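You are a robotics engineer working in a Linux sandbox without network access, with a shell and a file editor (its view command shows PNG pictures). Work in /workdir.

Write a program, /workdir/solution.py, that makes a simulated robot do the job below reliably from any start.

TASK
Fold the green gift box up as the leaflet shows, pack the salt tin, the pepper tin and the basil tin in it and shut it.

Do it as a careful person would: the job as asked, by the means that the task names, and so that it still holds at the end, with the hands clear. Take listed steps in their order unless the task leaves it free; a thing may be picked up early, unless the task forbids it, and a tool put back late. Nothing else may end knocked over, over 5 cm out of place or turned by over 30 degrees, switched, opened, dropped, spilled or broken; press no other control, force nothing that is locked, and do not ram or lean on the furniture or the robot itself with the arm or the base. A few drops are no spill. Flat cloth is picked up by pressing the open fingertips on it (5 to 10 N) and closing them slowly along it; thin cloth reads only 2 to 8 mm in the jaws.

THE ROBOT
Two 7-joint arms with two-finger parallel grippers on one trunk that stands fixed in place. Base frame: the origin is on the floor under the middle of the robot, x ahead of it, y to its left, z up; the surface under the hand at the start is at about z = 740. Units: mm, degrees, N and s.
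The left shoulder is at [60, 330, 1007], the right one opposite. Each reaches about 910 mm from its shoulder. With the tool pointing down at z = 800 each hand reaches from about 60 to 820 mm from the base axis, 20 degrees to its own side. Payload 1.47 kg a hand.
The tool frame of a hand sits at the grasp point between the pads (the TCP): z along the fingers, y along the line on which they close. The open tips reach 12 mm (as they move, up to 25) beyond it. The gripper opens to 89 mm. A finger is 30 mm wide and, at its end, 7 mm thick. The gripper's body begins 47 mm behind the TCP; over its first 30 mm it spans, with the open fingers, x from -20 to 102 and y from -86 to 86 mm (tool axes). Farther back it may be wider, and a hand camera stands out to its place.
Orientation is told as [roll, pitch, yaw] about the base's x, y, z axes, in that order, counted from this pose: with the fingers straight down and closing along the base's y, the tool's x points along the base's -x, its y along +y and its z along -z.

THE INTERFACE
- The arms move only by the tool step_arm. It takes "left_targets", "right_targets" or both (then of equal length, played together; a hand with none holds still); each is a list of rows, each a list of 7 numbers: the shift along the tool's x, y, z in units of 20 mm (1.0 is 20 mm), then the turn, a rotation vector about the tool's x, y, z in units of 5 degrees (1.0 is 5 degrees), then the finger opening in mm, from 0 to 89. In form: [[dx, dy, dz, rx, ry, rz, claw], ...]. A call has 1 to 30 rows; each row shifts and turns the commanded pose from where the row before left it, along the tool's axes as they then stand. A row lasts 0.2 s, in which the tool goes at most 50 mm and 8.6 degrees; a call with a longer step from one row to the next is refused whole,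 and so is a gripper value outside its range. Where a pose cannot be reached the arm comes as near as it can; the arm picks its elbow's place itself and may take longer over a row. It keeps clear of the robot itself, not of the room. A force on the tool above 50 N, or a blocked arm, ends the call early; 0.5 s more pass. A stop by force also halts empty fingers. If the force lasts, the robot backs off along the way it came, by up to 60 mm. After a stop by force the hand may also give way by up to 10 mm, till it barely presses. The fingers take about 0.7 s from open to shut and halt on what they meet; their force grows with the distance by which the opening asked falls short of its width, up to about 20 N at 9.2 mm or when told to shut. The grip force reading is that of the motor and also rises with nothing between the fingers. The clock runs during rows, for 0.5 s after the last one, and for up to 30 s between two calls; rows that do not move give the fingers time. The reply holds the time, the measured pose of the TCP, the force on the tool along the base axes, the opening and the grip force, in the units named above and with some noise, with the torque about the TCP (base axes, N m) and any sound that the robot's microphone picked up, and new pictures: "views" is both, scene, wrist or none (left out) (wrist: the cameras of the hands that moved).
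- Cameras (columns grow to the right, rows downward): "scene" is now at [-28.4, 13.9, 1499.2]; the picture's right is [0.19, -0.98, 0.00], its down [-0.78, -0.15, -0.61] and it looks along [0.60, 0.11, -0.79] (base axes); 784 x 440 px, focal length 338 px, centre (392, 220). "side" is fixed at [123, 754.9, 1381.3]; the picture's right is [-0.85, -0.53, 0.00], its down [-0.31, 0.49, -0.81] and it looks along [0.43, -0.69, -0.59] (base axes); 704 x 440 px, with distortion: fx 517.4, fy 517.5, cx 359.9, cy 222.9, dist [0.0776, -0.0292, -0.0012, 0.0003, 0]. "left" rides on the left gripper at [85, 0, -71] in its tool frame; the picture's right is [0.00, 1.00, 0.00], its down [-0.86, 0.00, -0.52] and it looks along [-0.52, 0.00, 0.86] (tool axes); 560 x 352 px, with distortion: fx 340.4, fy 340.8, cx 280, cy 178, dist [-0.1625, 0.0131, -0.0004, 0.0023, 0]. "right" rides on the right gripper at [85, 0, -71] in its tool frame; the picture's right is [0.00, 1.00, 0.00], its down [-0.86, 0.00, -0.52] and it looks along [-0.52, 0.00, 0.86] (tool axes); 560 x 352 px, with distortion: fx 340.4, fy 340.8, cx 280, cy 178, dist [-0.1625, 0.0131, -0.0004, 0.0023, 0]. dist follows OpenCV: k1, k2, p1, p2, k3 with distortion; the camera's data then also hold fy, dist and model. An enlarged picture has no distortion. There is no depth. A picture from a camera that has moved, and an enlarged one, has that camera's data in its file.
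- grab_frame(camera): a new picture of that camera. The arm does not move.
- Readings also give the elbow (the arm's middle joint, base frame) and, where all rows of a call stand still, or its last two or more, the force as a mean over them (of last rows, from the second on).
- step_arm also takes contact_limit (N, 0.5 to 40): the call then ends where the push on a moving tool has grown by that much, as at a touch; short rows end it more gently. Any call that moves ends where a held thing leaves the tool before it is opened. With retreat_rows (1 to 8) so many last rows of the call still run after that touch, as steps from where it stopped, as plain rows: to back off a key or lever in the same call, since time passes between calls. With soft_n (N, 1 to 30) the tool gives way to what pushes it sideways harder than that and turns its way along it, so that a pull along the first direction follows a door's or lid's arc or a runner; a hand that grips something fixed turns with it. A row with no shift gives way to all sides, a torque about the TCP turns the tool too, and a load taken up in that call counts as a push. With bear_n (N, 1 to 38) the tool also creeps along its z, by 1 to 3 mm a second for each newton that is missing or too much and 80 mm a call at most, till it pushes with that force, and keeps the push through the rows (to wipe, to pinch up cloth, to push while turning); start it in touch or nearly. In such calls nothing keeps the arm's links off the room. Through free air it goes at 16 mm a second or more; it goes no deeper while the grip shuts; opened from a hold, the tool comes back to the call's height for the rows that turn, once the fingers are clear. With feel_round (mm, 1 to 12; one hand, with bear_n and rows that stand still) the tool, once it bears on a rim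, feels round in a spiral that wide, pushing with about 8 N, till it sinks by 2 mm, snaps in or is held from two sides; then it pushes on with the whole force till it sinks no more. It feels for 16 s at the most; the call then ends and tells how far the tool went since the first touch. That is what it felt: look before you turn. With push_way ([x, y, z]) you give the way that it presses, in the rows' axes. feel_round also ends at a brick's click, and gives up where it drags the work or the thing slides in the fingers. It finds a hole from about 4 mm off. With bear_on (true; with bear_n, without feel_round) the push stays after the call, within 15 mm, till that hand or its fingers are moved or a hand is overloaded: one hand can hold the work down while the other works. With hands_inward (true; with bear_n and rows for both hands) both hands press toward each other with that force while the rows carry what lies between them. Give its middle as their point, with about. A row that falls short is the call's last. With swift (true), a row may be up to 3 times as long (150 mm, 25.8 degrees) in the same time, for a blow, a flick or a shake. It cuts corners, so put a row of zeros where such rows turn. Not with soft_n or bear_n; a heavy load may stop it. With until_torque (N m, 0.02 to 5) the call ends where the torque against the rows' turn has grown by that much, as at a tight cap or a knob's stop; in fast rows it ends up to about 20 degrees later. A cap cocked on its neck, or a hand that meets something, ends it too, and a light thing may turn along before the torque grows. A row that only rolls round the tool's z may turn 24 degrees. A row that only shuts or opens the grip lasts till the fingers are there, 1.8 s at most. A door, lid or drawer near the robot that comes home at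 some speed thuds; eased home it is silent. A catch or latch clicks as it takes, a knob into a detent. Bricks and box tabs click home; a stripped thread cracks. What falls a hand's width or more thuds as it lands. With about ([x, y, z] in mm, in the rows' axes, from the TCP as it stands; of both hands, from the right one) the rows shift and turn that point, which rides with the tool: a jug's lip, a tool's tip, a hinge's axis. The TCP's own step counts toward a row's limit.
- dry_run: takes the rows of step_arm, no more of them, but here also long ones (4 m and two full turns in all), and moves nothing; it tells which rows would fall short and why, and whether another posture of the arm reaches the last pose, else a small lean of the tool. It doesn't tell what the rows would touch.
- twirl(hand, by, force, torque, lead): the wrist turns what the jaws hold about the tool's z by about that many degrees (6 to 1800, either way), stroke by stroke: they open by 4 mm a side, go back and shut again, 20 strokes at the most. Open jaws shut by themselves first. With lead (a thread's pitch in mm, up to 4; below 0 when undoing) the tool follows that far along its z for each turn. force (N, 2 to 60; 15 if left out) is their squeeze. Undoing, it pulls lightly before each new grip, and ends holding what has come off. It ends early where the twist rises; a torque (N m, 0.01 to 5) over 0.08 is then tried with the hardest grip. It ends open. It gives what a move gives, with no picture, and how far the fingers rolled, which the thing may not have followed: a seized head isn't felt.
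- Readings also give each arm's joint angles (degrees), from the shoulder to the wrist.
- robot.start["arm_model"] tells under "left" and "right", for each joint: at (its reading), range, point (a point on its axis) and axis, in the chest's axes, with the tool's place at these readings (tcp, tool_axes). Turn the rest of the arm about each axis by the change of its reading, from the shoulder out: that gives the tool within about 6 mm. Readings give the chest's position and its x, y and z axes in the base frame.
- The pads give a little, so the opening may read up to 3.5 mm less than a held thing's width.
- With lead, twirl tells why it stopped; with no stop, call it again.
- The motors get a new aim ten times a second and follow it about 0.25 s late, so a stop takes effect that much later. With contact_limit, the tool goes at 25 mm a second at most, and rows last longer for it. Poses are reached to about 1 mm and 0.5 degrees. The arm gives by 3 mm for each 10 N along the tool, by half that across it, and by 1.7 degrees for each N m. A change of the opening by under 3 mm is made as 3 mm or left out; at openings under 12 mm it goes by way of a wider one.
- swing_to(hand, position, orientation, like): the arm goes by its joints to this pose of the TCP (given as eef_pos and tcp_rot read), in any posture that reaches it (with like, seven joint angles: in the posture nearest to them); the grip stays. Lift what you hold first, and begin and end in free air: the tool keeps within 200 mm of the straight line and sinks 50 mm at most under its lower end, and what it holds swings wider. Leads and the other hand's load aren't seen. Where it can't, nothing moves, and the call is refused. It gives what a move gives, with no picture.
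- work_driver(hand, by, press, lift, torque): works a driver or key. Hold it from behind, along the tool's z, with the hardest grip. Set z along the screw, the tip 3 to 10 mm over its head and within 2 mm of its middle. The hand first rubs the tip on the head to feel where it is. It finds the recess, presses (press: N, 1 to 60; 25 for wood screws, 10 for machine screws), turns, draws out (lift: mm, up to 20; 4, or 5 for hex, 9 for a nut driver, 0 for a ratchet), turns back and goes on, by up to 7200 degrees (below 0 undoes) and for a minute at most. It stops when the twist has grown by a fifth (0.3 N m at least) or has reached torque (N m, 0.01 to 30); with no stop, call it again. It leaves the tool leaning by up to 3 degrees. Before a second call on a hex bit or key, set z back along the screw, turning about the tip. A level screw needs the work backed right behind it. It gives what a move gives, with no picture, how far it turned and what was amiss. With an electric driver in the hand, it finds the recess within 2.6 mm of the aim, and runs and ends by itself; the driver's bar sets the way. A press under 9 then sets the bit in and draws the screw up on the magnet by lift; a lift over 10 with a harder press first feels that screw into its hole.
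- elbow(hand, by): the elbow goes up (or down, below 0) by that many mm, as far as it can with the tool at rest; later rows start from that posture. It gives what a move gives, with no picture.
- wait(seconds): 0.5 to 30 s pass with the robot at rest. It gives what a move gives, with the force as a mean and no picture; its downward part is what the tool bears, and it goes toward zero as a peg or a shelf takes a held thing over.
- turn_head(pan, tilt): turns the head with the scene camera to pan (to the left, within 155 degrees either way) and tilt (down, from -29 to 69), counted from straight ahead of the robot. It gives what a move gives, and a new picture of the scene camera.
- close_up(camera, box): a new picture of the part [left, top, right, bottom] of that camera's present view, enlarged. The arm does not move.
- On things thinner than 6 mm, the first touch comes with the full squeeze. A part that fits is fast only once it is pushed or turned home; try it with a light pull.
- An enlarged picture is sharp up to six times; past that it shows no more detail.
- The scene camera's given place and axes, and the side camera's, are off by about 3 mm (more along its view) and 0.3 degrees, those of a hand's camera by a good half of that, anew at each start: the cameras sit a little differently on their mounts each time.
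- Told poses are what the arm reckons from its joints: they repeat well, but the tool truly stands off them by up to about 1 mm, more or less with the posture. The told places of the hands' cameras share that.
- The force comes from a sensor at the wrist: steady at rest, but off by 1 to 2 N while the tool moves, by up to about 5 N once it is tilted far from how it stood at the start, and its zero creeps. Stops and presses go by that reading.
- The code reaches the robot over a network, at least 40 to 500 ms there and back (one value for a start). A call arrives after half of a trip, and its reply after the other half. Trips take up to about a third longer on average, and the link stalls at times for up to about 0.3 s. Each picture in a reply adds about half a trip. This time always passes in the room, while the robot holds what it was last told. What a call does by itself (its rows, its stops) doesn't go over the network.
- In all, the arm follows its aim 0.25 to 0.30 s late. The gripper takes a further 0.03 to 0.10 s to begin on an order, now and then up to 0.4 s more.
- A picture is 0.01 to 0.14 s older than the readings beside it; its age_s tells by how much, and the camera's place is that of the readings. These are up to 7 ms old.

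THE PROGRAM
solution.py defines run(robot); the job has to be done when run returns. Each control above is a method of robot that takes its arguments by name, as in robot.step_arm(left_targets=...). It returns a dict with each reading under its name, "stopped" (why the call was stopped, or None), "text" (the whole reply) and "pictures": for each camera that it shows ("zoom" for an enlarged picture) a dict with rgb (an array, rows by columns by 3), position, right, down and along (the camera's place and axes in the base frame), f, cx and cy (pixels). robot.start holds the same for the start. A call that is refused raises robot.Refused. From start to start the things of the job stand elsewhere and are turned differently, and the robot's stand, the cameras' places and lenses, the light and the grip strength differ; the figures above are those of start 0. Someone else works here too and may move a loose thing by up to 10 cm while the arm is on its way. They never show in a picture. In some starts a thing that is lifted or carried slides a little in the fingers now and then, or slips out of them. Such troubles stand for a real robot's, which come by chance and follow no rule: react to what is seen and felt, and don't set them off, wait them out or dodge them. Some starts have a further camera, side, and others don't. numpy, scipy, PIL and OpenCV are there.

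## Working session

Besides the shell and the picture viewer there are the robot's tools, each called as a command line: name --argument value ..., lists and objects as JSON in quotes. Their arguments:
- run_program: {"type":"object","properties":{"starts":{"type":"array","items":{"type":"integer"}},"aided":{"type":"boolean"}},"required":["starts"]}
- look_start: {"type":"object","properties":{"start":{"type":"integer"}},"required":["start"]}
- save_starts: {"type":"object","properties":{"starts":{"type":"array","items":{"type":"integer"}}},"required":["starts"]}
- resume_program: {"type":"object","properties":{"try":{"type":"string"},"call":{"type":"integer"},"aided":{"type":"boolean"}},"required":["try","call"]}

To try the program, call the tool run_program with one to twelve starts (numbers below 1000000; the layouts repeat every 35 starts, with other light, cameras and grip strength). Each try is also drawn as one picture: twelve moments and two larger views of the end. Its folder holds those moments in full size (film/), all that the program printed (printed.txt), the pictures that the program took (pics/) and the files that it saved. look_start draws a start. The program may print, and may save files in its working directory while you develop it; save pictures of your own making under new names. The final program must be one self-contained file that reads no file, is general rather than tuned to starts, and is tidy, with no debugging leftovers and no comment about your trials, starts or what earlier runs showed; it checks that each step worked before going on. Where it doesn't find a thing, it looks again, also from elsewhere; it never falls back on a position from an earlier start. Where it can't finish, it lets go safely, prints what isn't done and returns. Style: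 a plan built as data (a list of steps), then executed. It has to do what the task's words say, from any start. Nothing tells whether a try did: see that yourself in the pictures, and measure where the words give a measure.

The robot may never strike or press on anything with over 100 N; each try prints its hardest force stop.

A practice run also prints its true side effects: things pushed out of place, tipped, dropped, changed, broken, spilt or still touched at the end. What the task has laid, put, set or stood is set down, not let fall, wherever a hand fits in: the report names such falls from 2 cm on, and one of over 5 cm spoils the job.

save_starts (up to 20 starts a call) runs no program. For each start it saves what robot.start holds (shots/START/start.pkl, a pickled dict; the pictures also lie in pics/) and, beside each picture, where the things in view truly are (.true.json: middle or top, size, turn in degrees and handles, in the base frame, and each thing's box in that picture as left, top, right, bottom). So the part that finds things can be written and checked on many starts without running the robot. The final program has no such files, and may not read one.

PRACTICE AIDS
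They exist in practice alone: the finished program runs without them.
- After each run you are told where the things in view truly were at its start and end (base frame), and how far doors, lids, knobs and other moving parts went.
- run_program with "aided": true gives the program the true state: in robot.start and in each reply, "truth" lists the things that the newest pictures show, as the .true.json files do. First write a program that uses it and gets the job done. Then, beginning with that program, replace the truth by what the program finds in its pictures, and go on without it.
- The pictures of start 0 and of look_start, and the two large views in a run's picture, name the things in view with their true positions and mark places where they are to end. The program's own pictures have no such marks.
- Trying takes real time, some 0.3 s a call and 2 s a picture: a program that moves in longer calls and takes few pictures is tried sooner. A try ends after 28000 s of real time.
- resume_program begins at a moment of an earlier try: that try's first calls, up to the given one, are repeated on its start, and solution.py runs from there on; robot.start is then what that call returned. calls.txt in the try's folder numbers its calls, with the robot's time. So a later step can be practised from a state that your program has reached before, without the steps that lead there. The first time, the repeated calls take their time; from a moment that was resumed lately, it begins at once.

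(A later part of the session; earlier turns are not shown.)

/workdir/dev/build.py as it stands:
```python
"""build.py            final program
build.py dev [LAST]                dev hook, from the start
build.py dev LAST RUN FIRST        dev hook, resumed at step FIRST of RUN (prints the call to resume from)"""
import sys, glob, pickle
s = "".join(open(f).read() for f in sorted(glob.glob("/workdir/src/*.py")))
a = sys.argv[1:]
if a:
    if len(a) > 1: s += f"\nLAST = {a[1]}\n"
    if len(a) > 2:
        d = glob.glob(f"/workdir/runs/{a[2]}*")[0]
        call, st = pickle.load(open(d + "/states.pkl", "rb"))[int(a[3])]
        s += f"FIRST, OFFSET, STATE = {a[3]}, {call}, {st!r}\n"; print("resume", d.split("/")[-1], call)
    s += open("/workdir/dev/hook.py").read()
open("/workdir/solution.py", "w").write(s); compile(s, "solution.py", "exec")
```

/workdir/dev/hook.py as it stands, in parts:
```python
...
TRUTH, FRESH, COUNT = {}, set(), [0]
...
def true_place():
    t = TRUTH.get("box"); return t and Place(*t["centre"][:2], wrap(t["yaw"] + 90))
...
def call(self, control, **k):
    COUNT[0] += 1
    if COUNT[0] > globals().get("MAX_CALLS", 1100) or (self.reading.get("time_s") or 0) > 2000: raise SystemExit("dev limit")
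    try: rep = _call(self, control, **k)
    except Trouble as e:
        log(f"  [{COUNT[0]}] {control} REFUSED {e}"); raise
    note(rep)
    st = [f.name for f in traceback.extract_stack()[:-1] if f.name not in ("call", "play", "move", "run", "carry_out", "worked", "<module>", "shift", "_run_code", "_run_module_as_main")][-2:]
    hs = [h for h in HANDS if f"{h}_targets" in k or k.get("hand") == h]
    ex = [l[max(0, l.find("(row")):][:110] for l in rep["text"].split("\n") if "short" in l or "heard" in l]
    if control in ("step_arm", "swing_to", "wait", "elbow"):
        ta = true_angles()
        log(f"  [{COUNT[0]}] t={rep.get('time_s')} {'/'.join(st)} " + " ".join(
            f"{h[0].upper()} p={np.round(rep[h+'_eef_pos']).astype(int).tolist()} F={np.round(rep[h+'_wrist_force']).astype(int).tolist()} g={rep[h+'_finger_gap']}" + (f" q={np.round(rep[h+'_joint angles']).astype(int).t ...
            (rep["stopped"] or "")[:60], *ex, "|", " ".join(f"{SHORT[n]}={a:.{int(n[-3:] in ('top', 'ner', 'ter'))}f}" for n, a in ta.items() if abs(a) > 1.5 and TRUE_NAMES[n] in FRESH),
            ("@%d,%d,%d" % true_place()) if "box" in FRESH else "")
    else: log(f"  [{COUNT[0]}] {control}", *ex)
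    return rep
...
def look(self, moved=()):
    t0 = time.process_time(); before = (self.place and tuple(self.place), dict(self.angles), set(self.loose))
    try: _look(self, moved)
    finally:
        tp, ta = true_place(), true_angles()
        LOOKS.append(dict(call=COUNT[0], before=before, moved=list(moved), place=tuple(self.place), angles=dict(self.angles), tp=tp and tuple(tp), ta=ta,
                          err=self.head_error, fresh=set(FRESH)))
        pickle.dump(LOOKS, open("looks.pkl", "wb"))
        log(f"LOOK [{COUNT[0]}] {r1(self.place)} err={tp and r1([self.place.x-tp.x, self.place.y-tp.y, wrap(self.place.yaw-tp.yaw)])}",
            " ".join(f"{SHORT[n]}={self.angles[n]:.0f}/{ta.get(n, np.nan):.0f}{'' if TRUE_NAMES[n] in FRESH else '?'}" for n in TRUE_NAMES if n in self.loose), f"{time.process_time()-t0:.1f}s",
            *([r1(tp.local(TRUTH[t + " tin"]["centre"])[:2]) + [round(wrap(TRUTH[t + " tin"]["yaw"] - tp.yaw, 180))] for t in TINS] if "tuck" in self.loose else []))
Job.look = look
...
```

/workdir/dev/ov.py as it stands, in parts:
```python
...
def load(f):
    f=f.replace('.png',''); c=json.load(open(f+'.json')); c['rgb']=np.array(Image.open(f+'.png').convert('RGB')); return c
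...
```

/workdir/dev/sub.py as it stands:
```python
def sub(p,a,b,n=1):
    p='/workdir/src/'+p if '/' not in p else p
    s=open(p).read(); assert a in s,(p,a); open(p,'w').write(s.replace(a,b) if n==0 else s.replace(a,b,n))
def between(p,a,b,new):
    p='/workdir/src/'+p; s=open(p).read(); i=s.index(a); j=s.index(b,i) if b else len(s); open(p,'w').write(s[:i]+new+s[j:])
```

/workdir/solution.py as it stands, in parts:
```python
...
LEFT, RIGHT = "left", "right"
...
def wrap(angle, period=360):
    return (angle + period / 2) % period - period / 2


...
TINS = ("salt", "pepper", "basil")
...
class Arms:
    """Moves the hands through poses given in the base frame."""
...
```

View /tmp/o.png

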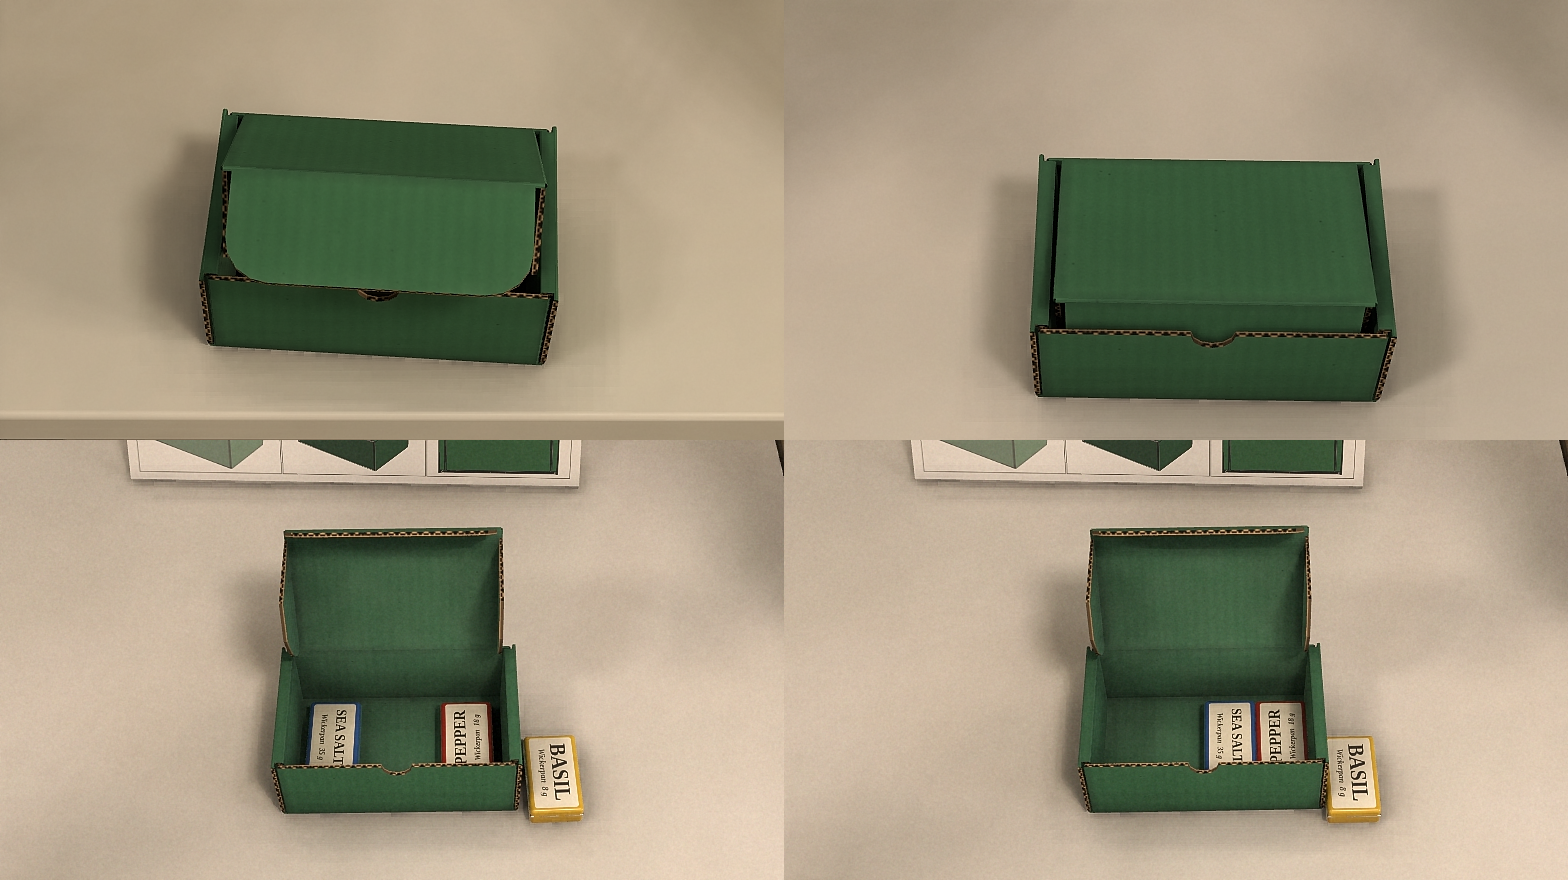

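```bash
cd /workdir; python3 - <<'EOF'
import json,glob
f=sorted(glob.glob('shots/2/pics/*scene*.true.json'))[0]
t=json.load(open(f))
t=t if isinstance(t,list) else t.get('things',t)
for x in t:
    if x['name'] in('green gift box','salt tin','green gift box lid'): print(x)
EOF
cat dev/x1.py | head -40; cat dev/x.sh; cat dev/geo.py | head -60
```

```text
{'name': 'green gift box', 'centre': [588.0, 30.0, 741.0], 'size': [176.0, 108.0, 3.0], 'yaw': -173.0, 'tilt': 0, 'foot_top_z': [740.0, 743.0], 'box': [326, 189, 373, 240]}
{'name': 'salt tin', 'centre': [536.0, 240.0, 749.0], 'size': [70.0, 40.0, 18.0], 'yaw': -74.0, 'tilt': 0, 'foot_top_z': [740.0, 758.0], 'box': [261, 224, 290, 245]}
{'name': 'green gift box lid', 'centre': [609.0, -139.0, 741.0], 'moves': 'turns', 'axis': [-0.99, -0.12, 0.0], 'pivot': [602.0, -86.0, 741.0], 'now': -0.0, 'shut_open': [90.0, 0.0], 'box': [380, 181, 427, 225]}

def bear(arms, hand, gap, force, rows=4):
    down = (arms.aim[hand].axes.T @ -Z).tolist()
    arms.move(hand, *[arms.aim[hand].opened(gap)] * rows, bear_n=force, push_way=down)
def xact(job, hand):
    arms, side = job.arms, job.side(hand)
    wanted = arms.clicks + 2
    curl(job, hand, 100, 172)
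    arms.move(hand, *[wall_grip(side, 14, 25)] * 2, step=4)
    for gap, force in ((14, 14), (14, 14), (14, 4), (4, 4), (4, 20), (4, 30), (14, 30), (14, 30)):
        bear(arms, hand, gap, force)
    raise SystemExit
PLAN[FIRST] = PLAN[FIRST]._replace(action=xact)
#!/bin/bash
d=$(ls -d /workdir/runs/* | tail -1); basename $d; sed -E 's/ q=\[[^]]*\]//g; s/ t=[0-9.]*//; s/ (lfe|lbe|rfe|rbe|lw|rt|ri|ro)=[-0-9.]*//g; s/stopped in row.*tool;/HELD/' $d/trace.txt | tail -n +3 | cut -c1-170 | head -${1:-40}
import cv2
def mir(p): return [(-u,v) for u,v in p[::-1]]
def sym(p): return p+mir(p)
# name: (parent, hinge point, hinge axis, outline)
PAN={'base':(None,None,None,sym([(88,-54),(88,54)])),
 'fw':('base',(0,-54),(-1,0),sym([(85,-116.5),(85,-54)])),
 'bw':('base',(0,54),(1,0),sym([(85,54),(85,117)])),
 'l':('bw',(0,117),(1,0),sym([(77,117),(77,222)])),
 'tf':('l',(0,222),(1,0),sym([(72,222),(72,258),(66,272),(52,278)]))}
for k,s in(('r',1),('l',-1)):
    M=lambda p:[(s*u,v) for u,v in p]
    PAN[k+'fe']=('fw',(85*s,0),(0,-s),M([(85,-56.5),(134.5,-56.5),(134.5,-98.5),(109,-112.5),(85,-114)]))
    PAN[k+'be']=('bw',(85*s,0),(0,-s),M([(85,56.5),(134.5,56.5),(134.5,98.5),(109,112.5),(85,114)]))
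    PAN[k+'ow']=('base',(88.3*s,0),(0,-s),M([(88.3,-55),(151.3,-55),(151.3,55),(88.3,55)]))
    PAN[k+'wt']=(k+'ow',(151.3*s,0),(0,-s),M([(151.3,-55),(158.2,-55),(158.2,55),(151.3,55)]))
    PAN[k+'iw']=(k+'wt',(158.2*s,0),(0,-s),M([(158.2,-51),(219.5,-48),(219.5,48),(158.2,51)]))
    PAN[k+'lw']=('l',(77*s,0),(0,-s),M([(77,120),(88,122),(100,129),(112,140),(130,164),(130,196),(77,215)]))
def fill(poly,d=3):
    P=np.array(poly,np.float32); lo,hi=P.min(0),P.max(0)
    G=[(u,v) for u in np.arange(lo[0],hi[0],d) for v in np.arange(lo[1],hi[1],d) if cv2.pointPolygonTest(P,(float(u),float(v)),False)>=0]
    for a,b in zip(P,np.roll(P,1,0)): G+=list(np.linspace(a,b,int(np.linalg.norm(b-a)/d)+2))
    return np.c_[np.array(G),np.full(len(G),1.3)]
PTS={k:fill(v[3]) for k,v in PAN.items()}
def place(A):
    T={}
    for k,(par,hp,ax,_) in PAN.items():
        if par is None: T[k]=(np.eye(3),np.zeros(3)); continue
        Q=rot([*ax,0],A.get(k,0)); p=V(*hp,1.3); R,t=T[par]; T[k]=(R@Q,R@(p-Q@p)+t)
    return T
def parts(g):
    e=24.6-ext(g); w=g/2; B={}
    for s in(1,-1):
        y=lambda a,b:tuple(sorted((s*a,s*b)))
        B['tip%d'%s]=((-16,16),y(w,w+6.5),(e,e+40)); B['kn%d'%s]=((-16,16),y(w+2,w+17),(e+40,e+55)); B['link%d'%s]=((-12,12),y(w*.5+5,50+.4*g),(55,78))
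    B.update(body=((-22,22),(-52,52),(72,105)),body2=((-37,37),(-52,52),(105,175)),cam=((68,102),(-17,17),(78,112)),brk=((22,85),(-8,8),(100,125)),bump=((-55,-20),(-25,25),(105,145)),wrist=((-45,45),(-45,45),(175,300)))
    return B
def clear(pose,cB,A,skip=()):
    p,R,g=pose; c,B=cB; T=place(A); out=[]
    for k,(Q,t) in T.items():
        L=((PTS[k]@Q.T+t)@B.T+c-p)@R; L[:,2]=24.6-L[:,2]
        for n,bx in parts(g).items():
            if (k,n[:3]) in skip or k in skip: continue
            bx=np.array(bx); d=np.maximum(bx[:,0]-L,L-bx[:,1]); d=np.linalg.norm(np.maximum(d,0),axis=1)+np.minimum(d.max(1),0)
            out.append((round(float(d.min())-1.3),k,n))
    for n,bx in parts(g).items():
        C=np.array([(x,y,24.6-s) for x in bx[0] for y in bx[1] for s in bx[2]]); out.append((round((C@R.T+p)[:,2].min()-740),'table',n))
    return sorted(out)
```

```bash
cd /workdir; python3 - <<'EOF'
exec(open('/workdir/dev/sub.py').read())
sub('/workdir/dev/hook.py','''("@%d,%d,%d" % true_place()) if "box" in FRESH else "")''','''("@%d,%d,%d" % true_place() + ("^%d/%d" % (TRUTH["box"]["centre"][2] - 741, TRUTH["box"]["tilt"]) if TRUTH["box"]["tilt"] or TRUTH["box"]["centre"][2] > 741 else "")) if "box" in FRESH else "")''')
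sub('/workdir/dev/hook.py','''[round(wrap(TRUTH[t + " tin"]["yaw"] - tp.yaw, 180))] for t in TINS]''','''[round(wrap(TRUTH[t + " tin"]["yaw"] - tp.yaw, 180))] + ([TRUTH[t + " tin"]["tilt"], TRUTH[t + " tin"]["centre"][2] - 740] if TRUTH[t + " tin"]["tilt"] or TRUTH[t + " tin"]["centre"][2] > 753 else []) for t in TINS]''')
EOF
cat > dev/x1.py <<'EOF'

_move = Arms.move
def move(self, hand, *poses, **o):
    if hand == LEFT and 5 < len(poses) < 13 and self.aim[hand].gap < 89.5 and "loose" not in o and COUNT[0] > OFFSET + 8:
        for i in range(0, len(poses), 2): r = _move(self, hand, *poses[i:i + 2], **o)
        return r
    return _move(self, hand, *poses, **o)
Arms.move = move
TRIES = 1
EOF
python3 dev/build.py dev 19 077_start47 19; cat dev/x1.py >> solution.py
```

```text
resume 077_start47 470
```

resume_program --try "077_start47" --call 470 --aided true

```text
start 47: the program ran to its end; ended at 1087 s after 38 calls; force stops 0; side effects: none; picture: runs/078_start47/film.png
truly, at the start (base frame, mm): green gift box middle [561.0, 48.0, 741.0], turned -37.0 degrees; salt tin middle [457.0, 231.0, 749.0], turned -25.0 degrees; green gift box inside top [563.0, 52.0, 743.0], turned -37.0 degrees; pepper tin middle [722.0, -286.0, 749.0], turned 45.0 degrees; basil tin middle [455.0, -413.0, 749.0], turned -82.0 degrees; green gift box left outer wall middle [465.0, 120.0, 741.0], turned to -0.0 degrees (shut 90.0, open 0.0); green gift box left wall top middle [437.0, 141.0, 741.0], turned to 0.0 degrees (shut 90.0, open 0.0); green gift box left inner wall middle [409.0, 161.0, 741.0], turned to 0.0 degrees (shut 90.0, open 0.0); green gift box left front ear middle [424.0, 46.0, 741.0], turned to -0.0 degrees (shut 90.0, open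 0.0); green gift box left back ear middle [524.0, 181.0, 741.0], turned to 0.0 degrees (shut 90.0, open 0.0); green gift box front wall middle [510.0, -20.0, 741.0], turned to 0.0 degrees (shut 90.0, open 0.0); green gift box back wall middle [612.0, 117.0, 741.0], turned to -0.0 degrees (shut 90.0, open 0.0); green gift box left lid wing middle [582.0, 244.0, 741.0], turned to 0.0 degrees (shut 90.0, open 0.0); green gift box lid middle [662.0, 185.0, 741.0], turned to -0.0 degrees (shut 90.0, open 0.0); green gift box right front ear middle [598.0, -84.0, 741.0], turned to -0.0 degrees (shut 90.0, open 0.0); green gift box right outer wall middle [657.0, -23.0, 741.0], turned to -0.0 degrees (shut 90.0, open 0.0)
truly, at the end (base frame, mm): green gift box middle [479.0, -29.0, 741.0], turned -92.0 degrees; salt tin middle [483.0, 14.0, 752.0], turned -3.0 degrees; green gift box inside top [483.0, -29.0, 743.0], turned -92.0 degrees; pepper tin middle [478.0, -70.0, 752.0], turned 180.0 degrees; basil tin middle [478.0, -28.0, 752.0], turned -1.0 degrees; green gift box right wall top middle [476.0, -114.0, 805.0], turned to 90.3 degrees (shut 90.0, open 0.0); green gift box right outer wall middle [476.0, -117.0, 773.0], turned to 89.6 degrees (shut 90.0, open 0.0); green gift box right front ear middle [446.0, -113.0, 772.0], turned to 89.5 degrees (shut 90.0, open 0.0); green gift box right lid wing middle [477.0, -106.0, 779.0], turned to 89.0 degrees (shut 90.0, open 0.0); green gift box right inner wall middle [476.0, -110.0, 774.0], turned to 89.0 degrees (shut 90.0, open 0.0); green gift box right back ear middle [506.0, -115.0, 771.0], turned to 89.5 degrees (shut 90.0, open 0.0); green gift box left wall top middle [481.0, 57.0, 804.0], turned to 92.9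 degrees (shut 90.0, open 0.0); green gift box left outer wall middle [482.0, 60.0, 773.0], turned to 89.6 degrees (shut 90.0, open 0.0); green gift box left front ear middle [451.0, 57.0, 772.0], turned to 89.5 degrees (shut 90.0, open 0.0); green gift box left lid wing middle [482.0, 48.0, 779.0], turned to 91.1 degrees (shut 90.0, open 0.0); green gift box left inner wall middle [481.0, 53.0, 773.0], turned to 86.5 degrees (shut 90.0, open 0.0)
truly, parts that move: green gift box left outer wall turns from 90 (shut) to 0 (open) degrees: -0 at the start, -0 to 90.4 on the way, 89.6 at the end; green gift box left wall top turns from 90 (shut) to 0 (open) degrees: 0 at the start, 0 to 94 on the way, 92.9 at the end; green gift box left inner wall turns from 90 (shut) to 0 (open) degrees: 0 at the start, 0 to 113.3 on the way, 86.5 at the end; green gift box left front ear turns from 90 (shut) to 0 (open) degrees: -0 at the start, -35.5 to 146 on the way, 89.5 at the end; green gift box left back ear turns from 90 (shut) to 0 (open) degrees: 0 at the start, -1.2 to 149.5 on the way, 89.5 at the end; green gift box front wall turns from 90 (shut) to 0 (open) degrees: 0 at the start, 0 to 148.8 on the way, 89.3 at the end; green gift box back wall turns from 90 (shut) to 0 (open) degrees: -0 at the start, -0.1 to 136.8 on the way, 91.1 at the end; green gift box left lid wing turns from 90 (shut) to 0 (open) degrees: 0 at the start, 0 to 153.5 on the way, 91.1 at the end
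ok 508
```

```bash
cd /workdir; dev/x.sh 34 | sed -E 's/ (lo|lt|li|fr|ba|rw)=[-0-9.]+//g'
```

```text
078_start47
  [472] shut_lid/approach R p=[380, -156, 891] F=[0, 1, -1] g=0.0  | LID=-17 tu=63 @488,-29,-1
  [473] shut_lid/approach R p=[380, -156, 816] F=[0, 0, 0] g=0.0  | LID=-17 tu=63 @488,-29,-1
  [474] shut_lid R p=[408, -97, 809] F=[0, 1, -1] g=0.0  | LID=-17 @488,-29,-1
  [475] shut_lid/approach L p=[545, -50, 990] F=[0, 1, 0] g=88.9  | LID=-17 tu=63 @488,-29,-1
  [476] shut_lid/approach L p=[544, -52, 908] F=[0, 1, -1] g=88.9  | LID=-17 tu=63 @488,-29,-1
  [477] shut_lid L p=[438, -51, 868] F=[0, 1, 2] g=89.3  | LID=54 tu=63 @487,-29,-1
  [478] shut_lid R p=[583, -91, 792] F=[0, 0, -1] g=0.0  | LID=54 tu=63 @487,-29,-1
  [479] shut_lid R p=[563, -92, 792] F=[0, 0, -1] g=0.0  | LID=54 tu=63 @487,-29,-1
  [480] shut_lid L p=[440, -50, 868] F=[0, 1, 2] g=85.9  | LID=54 tu=63 @487,-29,-1
  [481] shut_lid L p=[444, -50, 869] F=[0, 1, 1] g=80.6  | LID=54 tu=63 @486,-29,-1
  [482] shut_lid L p=[447, -50, 871] F=[0, 1, 1] g=74.9  | LID=53 tu=63 @485,-29,-1
  [483] shut_lid L p=[449, -50, 871] F=[0, 1, 1] g=69.2  | LID=53 tu=63 @484,-29,-1
  [484] shut_lid L p=[452, -50, 872] F=[0, 2, 2] g=66.5  | LID=53 tu=63 @483,-29,-1
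  [485] shut_lid L p=[449, -51, 866] F=[0, 1, 1] g=60.0  | LID=52 tu=75 @482,-29,-1
  [486] shut_lid L p=[449, -50, 862] F=[-1, 0, 1] g=55.1  | LID=54 tu=85 @483,-29,-1
  [487] shut_lid L p=[449, -50, 860] F=[-2, 1, 0] g=49.8  | LID=56 tu=92 @487,-28,-1
  [488] shut_lid L p=[449, -50, 858] F=[-2, 0, 1] g=42.6  | LID=57 tu=102 @490,-29,-1
  [489] shut_lid L p=[450, -50, 856] F=[-3, 0, 1] g=39.5  | LID=57 tu=109 @489,-29,-1
  [490] shut_lid L p=[445, -50, 846] F=[-2, 1, 1] g=39.5  | LID=62 tu=110 @489,-29,-1
  [491] shut_lid L p=[443, -50, 842] F=[-2, 0, 1] g=39.9  | LID=64 tu=110 @489,-29,-1
  [492] shut_lid L p=[442, -50, 837] F=[-1, 0, 2] g=39.5  | LID=67 tu=111 @490,-28,-2
  [493] shut_lid L p=[441, -50, 840] F=[0, 1, 1] g=45.6  | LID=66 tu=105 @484,-28,-1
  [494] shut_lid L p=[440, -50, 842] F=[0, 1, 0] g=52.1  | LID=65 tu=105 @483,-28,-1
  [495] shut_lid L p=[438, -50, 845] F=[0, 0, 0] g=58.1  | LID=65 tu=105 @483,-28,-1
  [496] shut_lid L p=[438, -50, 848] F=[0, 1, 0] g=63.8  | LID=65 tu=105 @482,-28,-1
  [497] shut_lid L p=[437, -50, 851] F=[-1, 0, 0] g=70.3  | LID=65 tu=105 @482,-28,-1
  [498] shut_lid L p=[428, -49, 822] F=[-1, 1, 2] g=70.7  | LID=91 tu=89 @479,-29,-2
  [499] shut_lid/wait L p=[428, -49, 822] F=[-2, 1, 1] g=70.3 R p=[563, -92, 792] F=[0, 0, -1] g=0.0  | LID=91 tu=88 @479,-29,-2
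  [500] shut_lid L p=[438, -50, 860] F=[0, 1, -1] g=70.3  | LID=91 tu=88 @479,-29,-2
  [501] shut_lid R p=[581, -182, 803] F=[0, 1, -1] g=0.0  | LID=91 tu=88 @479,-29,-2
  [502] rest/lift L p=[437, -50, 1020] F=[-1, 1, 0] g=70.3  | LID=91 tu=88 @479,-29,-2
  [503] rest L p=[439, 340, 1020] F=[-1, 1, -1] g=70.3  | LID=91 tu=88 @479,-29,-2
  [504] rest L p=[440, 340, 1020] F=[-1, 1, 0] g=70.3  | LID=91 tu=88 @479,-29,-2
  [505] rest/lift R p=[582, -182, 1020] F=[0, 1, -1] g=0.0  | LID=91 tu=88 @479,-29,-2
```

```bash
cd /workdir; cat > dev/jumps.py <<'EOF'
import re,sys,glob,collections
rows=collections.defaultdict(list)
for f in sorted(sum((glob.glob(f'/workdir/runs/{p}*/trace.txt') for p in sys.argv[1:]),[])):
    last=None; step=-1
    for l in open(f):
        if l.startswith('STEP'): step=int(l.split()[1])
        m=re.search(r'@(-?\d+),(-?\d+),(-?\d+)',l)
        if not m: continue
        p=[int(x) for x in m.groups()]; name=l.split()[2]
        if last and step>=5:
            d=[a-b for a,b in zip(p,last)]
            if max(abs(d[0]),abs(d[1]))>9 or abs(d[2])>5: rows[step,name].append((f.split('/')[-2][9:],*d))
        last=p
for k in sorted(rows): print(k,len(rows[k]),' '.join('%s:%d,%d,%d'%r for r in rows[k])[:330])
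EOF
python3 dev/jumps.py 075 077
```

```text
(6, 'fold_back/bend') 18 13:-10,-5,6 13:12,-1,1 15:-12,-6,6 15:14,-1,1 3:-7,-5,6 3:12,-1,1 39:-8,-6,6 51:-8,-6,6 37:10,-2,1 41:10,-1,1 43:11,-1,1 44:11,-1,0 45:10,-2,1 46:14,-1,0 49:11,-1,0 52:10,-2,1 53:11,-2,1 54:11,-1,1
(6, 'fold_back/lift_back') 44 13:0,15,0 13:-2,-17,-1 15:0,16,0 15:-1,-16,-1 17:-1,16,0 17:-1,-17,-1 3:0,16,0 3:-1,-16,-1 36:-1,16,0 36:0,-17,0 39:0,16,0 39:-1,-17,0 42:-1,16,0 42:-1,-18,-1 42:0,16,0 42:0,16,0 42:-1,-18,-1 42:1,16,0 51:0,16,0 51:-1,-17,-1 37:-1,16,0 37:-2,-16,-1 40:0,16,0 40:-3,-17,-1 41:0,16,0 41:-2,-17,-1 43:0,16,0 43:-2,-16,-1 44:0,16,0 44
(6, 'let_go/grip') 4 42:-38,16,-18 42:9,15,9 42:-32,11,-12 42:10,14,7
(6, 'lift_back/hold_front') 23 13:64,0,-3 15:13,2,2 17:63,1,1 3:13,2,2 36:14,1,-4 39:61,3,-4 42:15,0,2 42:47,-14,19 42:-9,-36,-10 42:39,-9,13 51:12,2,2 37:62,0,2 40:60,-2,2 41:13,-1,-4 43:63,0,-3 44:16,-1,1 45:16,0,-3 46:62,0,-3 47:63,1,-3 49:12,1,1 52:65,-2,-3 53:62,-3,-4 54:63,0,-3
(7, 'fold_ears/hold_front') 4 17:53,3,0 40:55,3,0 46:55,3,2 52:59,3,1
(10, 'latch_first_side/raise_side') 4 13:14,4,-5 17:-8,-8,6 17:6,-11,2 3:12,1,-3
(10, 'slide_on/grip') 2 13:-15,2,-3 17:-20,3,-3
(18, 'centre_box/hold_front') 1 52:3,33,-1
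(18, 'take/slide_on') 1 52:4,-14,-1
(19, 'shut_lid') 10 15:11,1,1 36:11,0,0 39:10,0,0 51:10,0,0 41:10,0,0 43:10,0,0 46:11,0,0 47:4,-24,0 47:-19,-1,-1 49:14,1,0
```

```bash
cd /workdir; for s in 37 40 41 43 44 45 46 47 49 53 54; do echo "$s: $(grep -E '^LOOK' runs/077_start$s/trace.txt | grep tu= | sed -E 's/.*[0-9]s //; s/, /,/g; s/\.[0-9]//g' | sed -n '2,9p' | awk '{printf "%s %s %s | ", $1,$2,$3}' | cut -c1-260)"; done; sed -n '/\[420\]/,/\[432\]/p' runs/077_start46/trace.txt | sed -E 's/ q=\[[^]]*\]//g; s/\|.*@/@/' | cut -c1-170
```

```text
37: [-51,-0,-1] [291,-9,1] [333,73,29] | [-51,-0,-1] [52,0,0] [333,73,29] | [-41,-0,0] [41,2,1] [-0,2,0] | [-44,0,-1] [40,4,2] [-1,3,0] | 
40: [-51,0,1] [328,-105,1] [266,116,-43] | [-51,0,1] [51,0,1] [266,116,-43] | [-42,1,1] [38,1,1] [-2,2,1] | [-44,3,-1] [39,3,0] [-1,4,0] | 
41: [-52,-0,1] [348,18,-24] [247,275,19] | [-53,-0,1] [51,4,2] [246,275,19] | [-42,1,1] [39,5,2] [-1,3,1] | [-44,4,0] [41,8,2] [-1,5,1] | 
43: [-49,1,0] [284,51,19] [303,239,56] | [-49,1,0] [52,2,1] [303,239,56] | [-40,2,0] [40,4,1] [0,2,0] | [-42,4,-2] [41,5,1] [-0,3,0] | 
44: [-52,2,0] [276,-28,-37] [390,52,-18] | [-52,2,0] [49,4,1] [390,52,-18] | [-45,3,1] [37,5,1] [-3,3,1] | [-47,5,-1] [38,7,2] [-3,5,1] | 
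45: [-50,-5,0] [291,49,77] [275,253,-22] | [-50,-5,0] [52,3,3] [275,253,-22] | [-40,-3,1] [41,5,3] [0,0,1] | [-43,-1,1] [41,8,3] [-1,2,2] | [-43,-1,1] [41,8,3] [-1,2,2] | [-43,-1,1] [41,8,3] [-1,2,2] | [-43,-1,1] [41,8,3] [-1,2,2] | 
46: [-50,4,0] [287,-129,0] [314,-33,-87] | [-50,4,0] [188,-35,5] [314,-33,-87] | [-50,4,0] [52,1,0] [314,-33,-87] | [-42,4,0] [40,1,0] [0,0,0] | [-46,6,0] [38,4,2] [-2,3,0] | 
47: [-50,-0,0] [253,238,46] [385,-26,-81] | [-51,-0,0] [52,-1,0] [383,-25,-81] | [-40,-0,0] [40,-1,0] [0,-2,0] | [-22,-10,1] [59,-9,0] [19,-11,0] | [-22,-9,1] [59,-8,0] [19,-10,0] | [-22,-9,1] [59,-8,0] [19,-10,0] | [-21,-10,1] [59,-9,0] [19,-11,0] | 
49: [-53,-4,1] [296,144,-48] [286,302,71] | [-53,-4,1] [297,145,-51] [286,302,71] | [-53,-4,1] [53,2,0] [286,302,71] | [-41,-2,1] [42,4,-1] [0,1,0] | [-43,1,0] [43,7,0] [-0,5,1] | 
53: [-53,-6,1] [357,34,33] [251,187,-24] | [-54,-6,1] [52,5,1] [250,187,-24] | [-54,-6,1] [52,5,1] [243,108,-23] | [-43,-5,1] [39,5,1] [-1,1,1] | [-45,-3,0] [39,8,2] [-2,4,1] | 
54: [-50,3,-2] [308,-72,-70] [289,201,-48] | [-50,3,-2] [53,2,0] [289,201,-48] | [-40,3,-1] [40,3,1] [-0,3,-1] | [-42,6,-2] [41,5,1] [-0,5,-1] | 
  [420] t=952.3 pack_tin/pick_tin R p=[358, -260, 805] F=[0, 0, -1] g=40.0  @490,25,0
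  [421] t=954.1 pack_tin/approach R p=[462, -185, 853] F=[-1, -1, -1] g=40.0  @490,25,0
  [422] t=955.3 pack_tin R p=[461, -119, 854] F=[0, 1, 0] g=28.1 stopped in row 3 (right hand): the held thing left the tool; @490,25,0
  [423] t=957.9 pack_tin R p=[483, 0, 818] F=[0, 0, 0] g=28.1  @490,25,0
  [424] t=959.2 pack_tin/set_down R p=[487, 0, 792] F=[-1, 0, 0] g=28.1  @490,25,0
  [425] t=961.2 let_go R p=[469, 0, 876] F=[0, 0, 0] g=28.1  @490,25,0
  [426] t=962.9 rest/lift R p=[469, -1, 1021] F=[0, 0, 0] g=28.1  @490,25,0
  [427] t=966.4 rest R p=[439, -340, 1020] F=[0, 0, 0] g=28.1  @490,25,0
  [428] t=968.2 rest R p=[440, -340, 1020] F=[0, 0, 0] g=28.1  @490,25,0
  [429] close_up
LOOK [429] [489.5, 25.2, 0.1] err=[-0.5, 0.2, 0.1] LID=-15/-18? tu=60/63 lw=89/89 rw=92/91 0.6s [-50.0, 4.0, 0] [188.0, -35.0, 5] [314.0, -33.0, -87]
  [430] close_up
  [431] close_up
  [432] close_up
```

```bash
cd /workdir; ls; wc -l src/*; cat src/a_geom.py
```

```text
dev
pics
runs
shots
solution.py
src
start0
  175 src/a_geom.py
  241 src/b_sight.py
  250 src/c_arms.py
  140 src/d_job.py
  165 src/e_table.py
  302 src/f_fold.py
  166 src/g_lid.py
  102 src/h_plan.py
 1541 total
"""Folds the green gift box as its leaflet shows, packs the three tins in it and shuts it.

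Units are mm, degrees and N. The box frame has its origin under the middle of the box's
floor: u runs to the right, v toward the lid and z up. Creased card springs back to about
0.6 of the angle it was bent to, so every flap is bent well past its place.
"""
import contextlib
import itertools
import re
from collections import namedtuple

import cv2
import numpy as np
from scipy.spatial.transform import Rotation

TABLE_Z = 740.0
CARD = 2.6
LEFT, RIGHT = "left", "right"
HANDS = (LEFT, RIGHT)
SIGN = {LEFT: -1, RIGHT: 1}
OTHER = {LEFT: RIGHT, RIGHT: LEFT}
X, Y, Z = np.eye(3)
TOOL_DOWN = np.diag([-1.0, 1.0, -1.0])


class Trouble(Exception):
    """A move or a look did not go as planned."""


# ---------------------------------------------------------------- geometry

def vec(*values):
    return np.array(values, float)


def sin(angle):
    return np.sin(np.radians(angle))


def cos(angle):
    return np.cos(np.radians(angle))


def tan(angle):
    return np.tan(np.radians(angle))


def norm(vector):
    return float(np.linalg.norm(vector))


def apart(place, other):
    return norm(place.origin - other.origin)


def wrap(angle, period=360):
    return (angle + period / 2) % period - period / 2


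def span(start, end, step):
    """Values from start to end, both included, at most step apart."""
    return np.linspace(start, end, int(np.ceil(abs(end - start) / step)) + 1)


def turn_about(axis, angle):
    return cv2.Rodrigues(np.asarray(axis, float) * np.radians(angle) / norm(axis))[0]


def from_rpy(roll, pitch, yaw):
    return Rotation.from_euler("xyz", [roll, pitch, yaw], degrees=True).as_matrix() @ TOOL_DOWN


def to_rpy(axes):
    return Rotation.from_matrix(axes @ TOOL_DOWN).as_euler("xyz", degrees=True).tolist()


def tool_axes(along, camera_side):
    """Tool axes with the fingers along a direction and the hand's camera toward another."""
    z = along / norm(along)
    x = camera_side - z * (camera_side @ z)
    x = x / norm(x)
    return np.c_[x, np.cross(z, x), z]


def tip_reach(gap):
    """How far the fingertips stand beyond the TCP at an opening."""
    return float(np.interp(gap, [0, 10, 20, 40, 60, 75, 89], [24.6, 25.2, 25.3, 24.2, 21.3, 17.6, 12.3]))


class Place(namedtuple("Place", "x y yaw")):
    """Where a thing lies on the table. The box at yaw 0 has its front wall toward the robot."""

    @property
    def origin(self):
        return vec(self.x, self.y, TABLE_Z)

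    @property
    def axes(self):
        return turn_about(Z, self.yaw - 90)

    def points(self, local):
        return self.origin + np.asarray(local, float) @ self.axes.T

    def local(self, points):
        return (np.asarray(points, float) - self.origin) @ self.axes


# ---------------------------------------------------------------- the blank and the tins

Panel = namedtuple("Panel", "parent hinge axis outline")


def blank_panels():
    """The panels of the flat blank, parents first; each turns inward about its hinge."""
    def whole(half):
        return half + [(-u, v) for u, v in half[::-1]]

    panels = {
        "floor": (None, (0, 0), (1, 0), whole([(88.3, -54), (88.3, 54)])),
        "front": ("floor", (0, -54), (-1, 0), whole([(4, -107.5), (10, -116.5), (85, -116.5), (85, -54)])),
        "back": ("floor", (0, 54), (1, 0), whole([(85, 54), (85, 117)])),
        "lid": ("back", (0, 117), (1, 0), whole([(77, 117), (77, 222)])),
        "tuck": ("lid", (0, 222), (1, 0), whole([(72, 222), (72, 258), (66, 272), (52, 278)])),
    }
    ear = [(85, 56.5), (134.5, 56.5), (134.5, 98.5), (109, 112.5), (85, 114)]
    wing = [(77, 120), (88, 122), (100, 129), (112, 140), (130, 164), (130, 196), (77, 215)]
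    for side, sign in SIGN.items():
        for name, parent, hinge, outline in (
                ("front ear", "front", 85, [(u, -v) for u, v in ear]),
                ("back ear", "back", 85, ear),
                ("outer", "floor", 88.3, [(88.3, -55), (151.3, -55), (151.3, 55), (88.3, 55)]),
                ("top", f"{side} outer", 151.3, [(151.3, -55), (158.2, -55), (158.2, 55), (151.3, 55)]),
                ("inner", f"{side} top", 158.2, [(158.2, -51), (219.5, -48), (219.5, 48), (158.2, 51)]),
                ("wing", "lid", 77, wing)):
            panels[f"{side} {name}"] = (parent, (sign * hinge, 0), (0, -sign),
                                        [(sign * u, v) for u, v in outline])
    result = {}
    for name, (parent, hinge, axis, outline) in panels.items():
        corners = np.c_[np.array(outline, float), np.full(len(outline), CARD / 2)]
        if np.cross(corners, np.roll(corners, -1, 0))[:, 2].sum() < 0:
            corners = corners[::-1]
        result[name] = Panel(parent, vec(*hinge, CARD / 2), vec(*axis, 0), corners)
    return result


def cut_edges(name):
    """Which edges of a panel are cut, and so show the brown core, rather than creased."""
    outline = PANELS[name].outline
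    middles = (outline + np.roll(outline, -1, 0)) / 2
    cut = np.ones(len(outline), bool)
    for other, panel in PANELS.items():
        if other == name or panel.parent == name:
            cut &= np.linalg.norm(np.cross(middles - panel.hinge, panel.axis), axis=1) > 0.5
    return cut


def panel_frames(place, angles):
    """The turn and shift that take each panel from the flat blank to the base frame."""
    frames = {}
    for name, panel in PANELS.items():
        turn, shift = frames.get(panel.parent, (place.axes, place.origin))
        if angles.get(name):
            fold = turn_about(panel.axis, angles[name])
            turn, shift = turn @ fold, shift + turn @ (panel.hinge - fold @ panel.hinge)
        frames[name] = turn, shift
    return frames


PANELS = blank_panels()
CUT = {name: cut_edges(name) for name in PANELS}
BLANK_RIM = np.vstack([np.linspace(a, b, int(norm(b - a) / 12) + 2) for panel in PANELS.values()
                       for a, b in zip(panel.outline, np.roll(panel.outline, -1, 0))])
TINS = ("salt", "pepper", "basil")
TIN_SIZE = vec(40, 70, 18)
TIN_CORNERS = np.array([(u, v, z) for u in (-.5, .5) for v in (-.5, .5) for z in (0, 1)]) * TIN_SIZE
```

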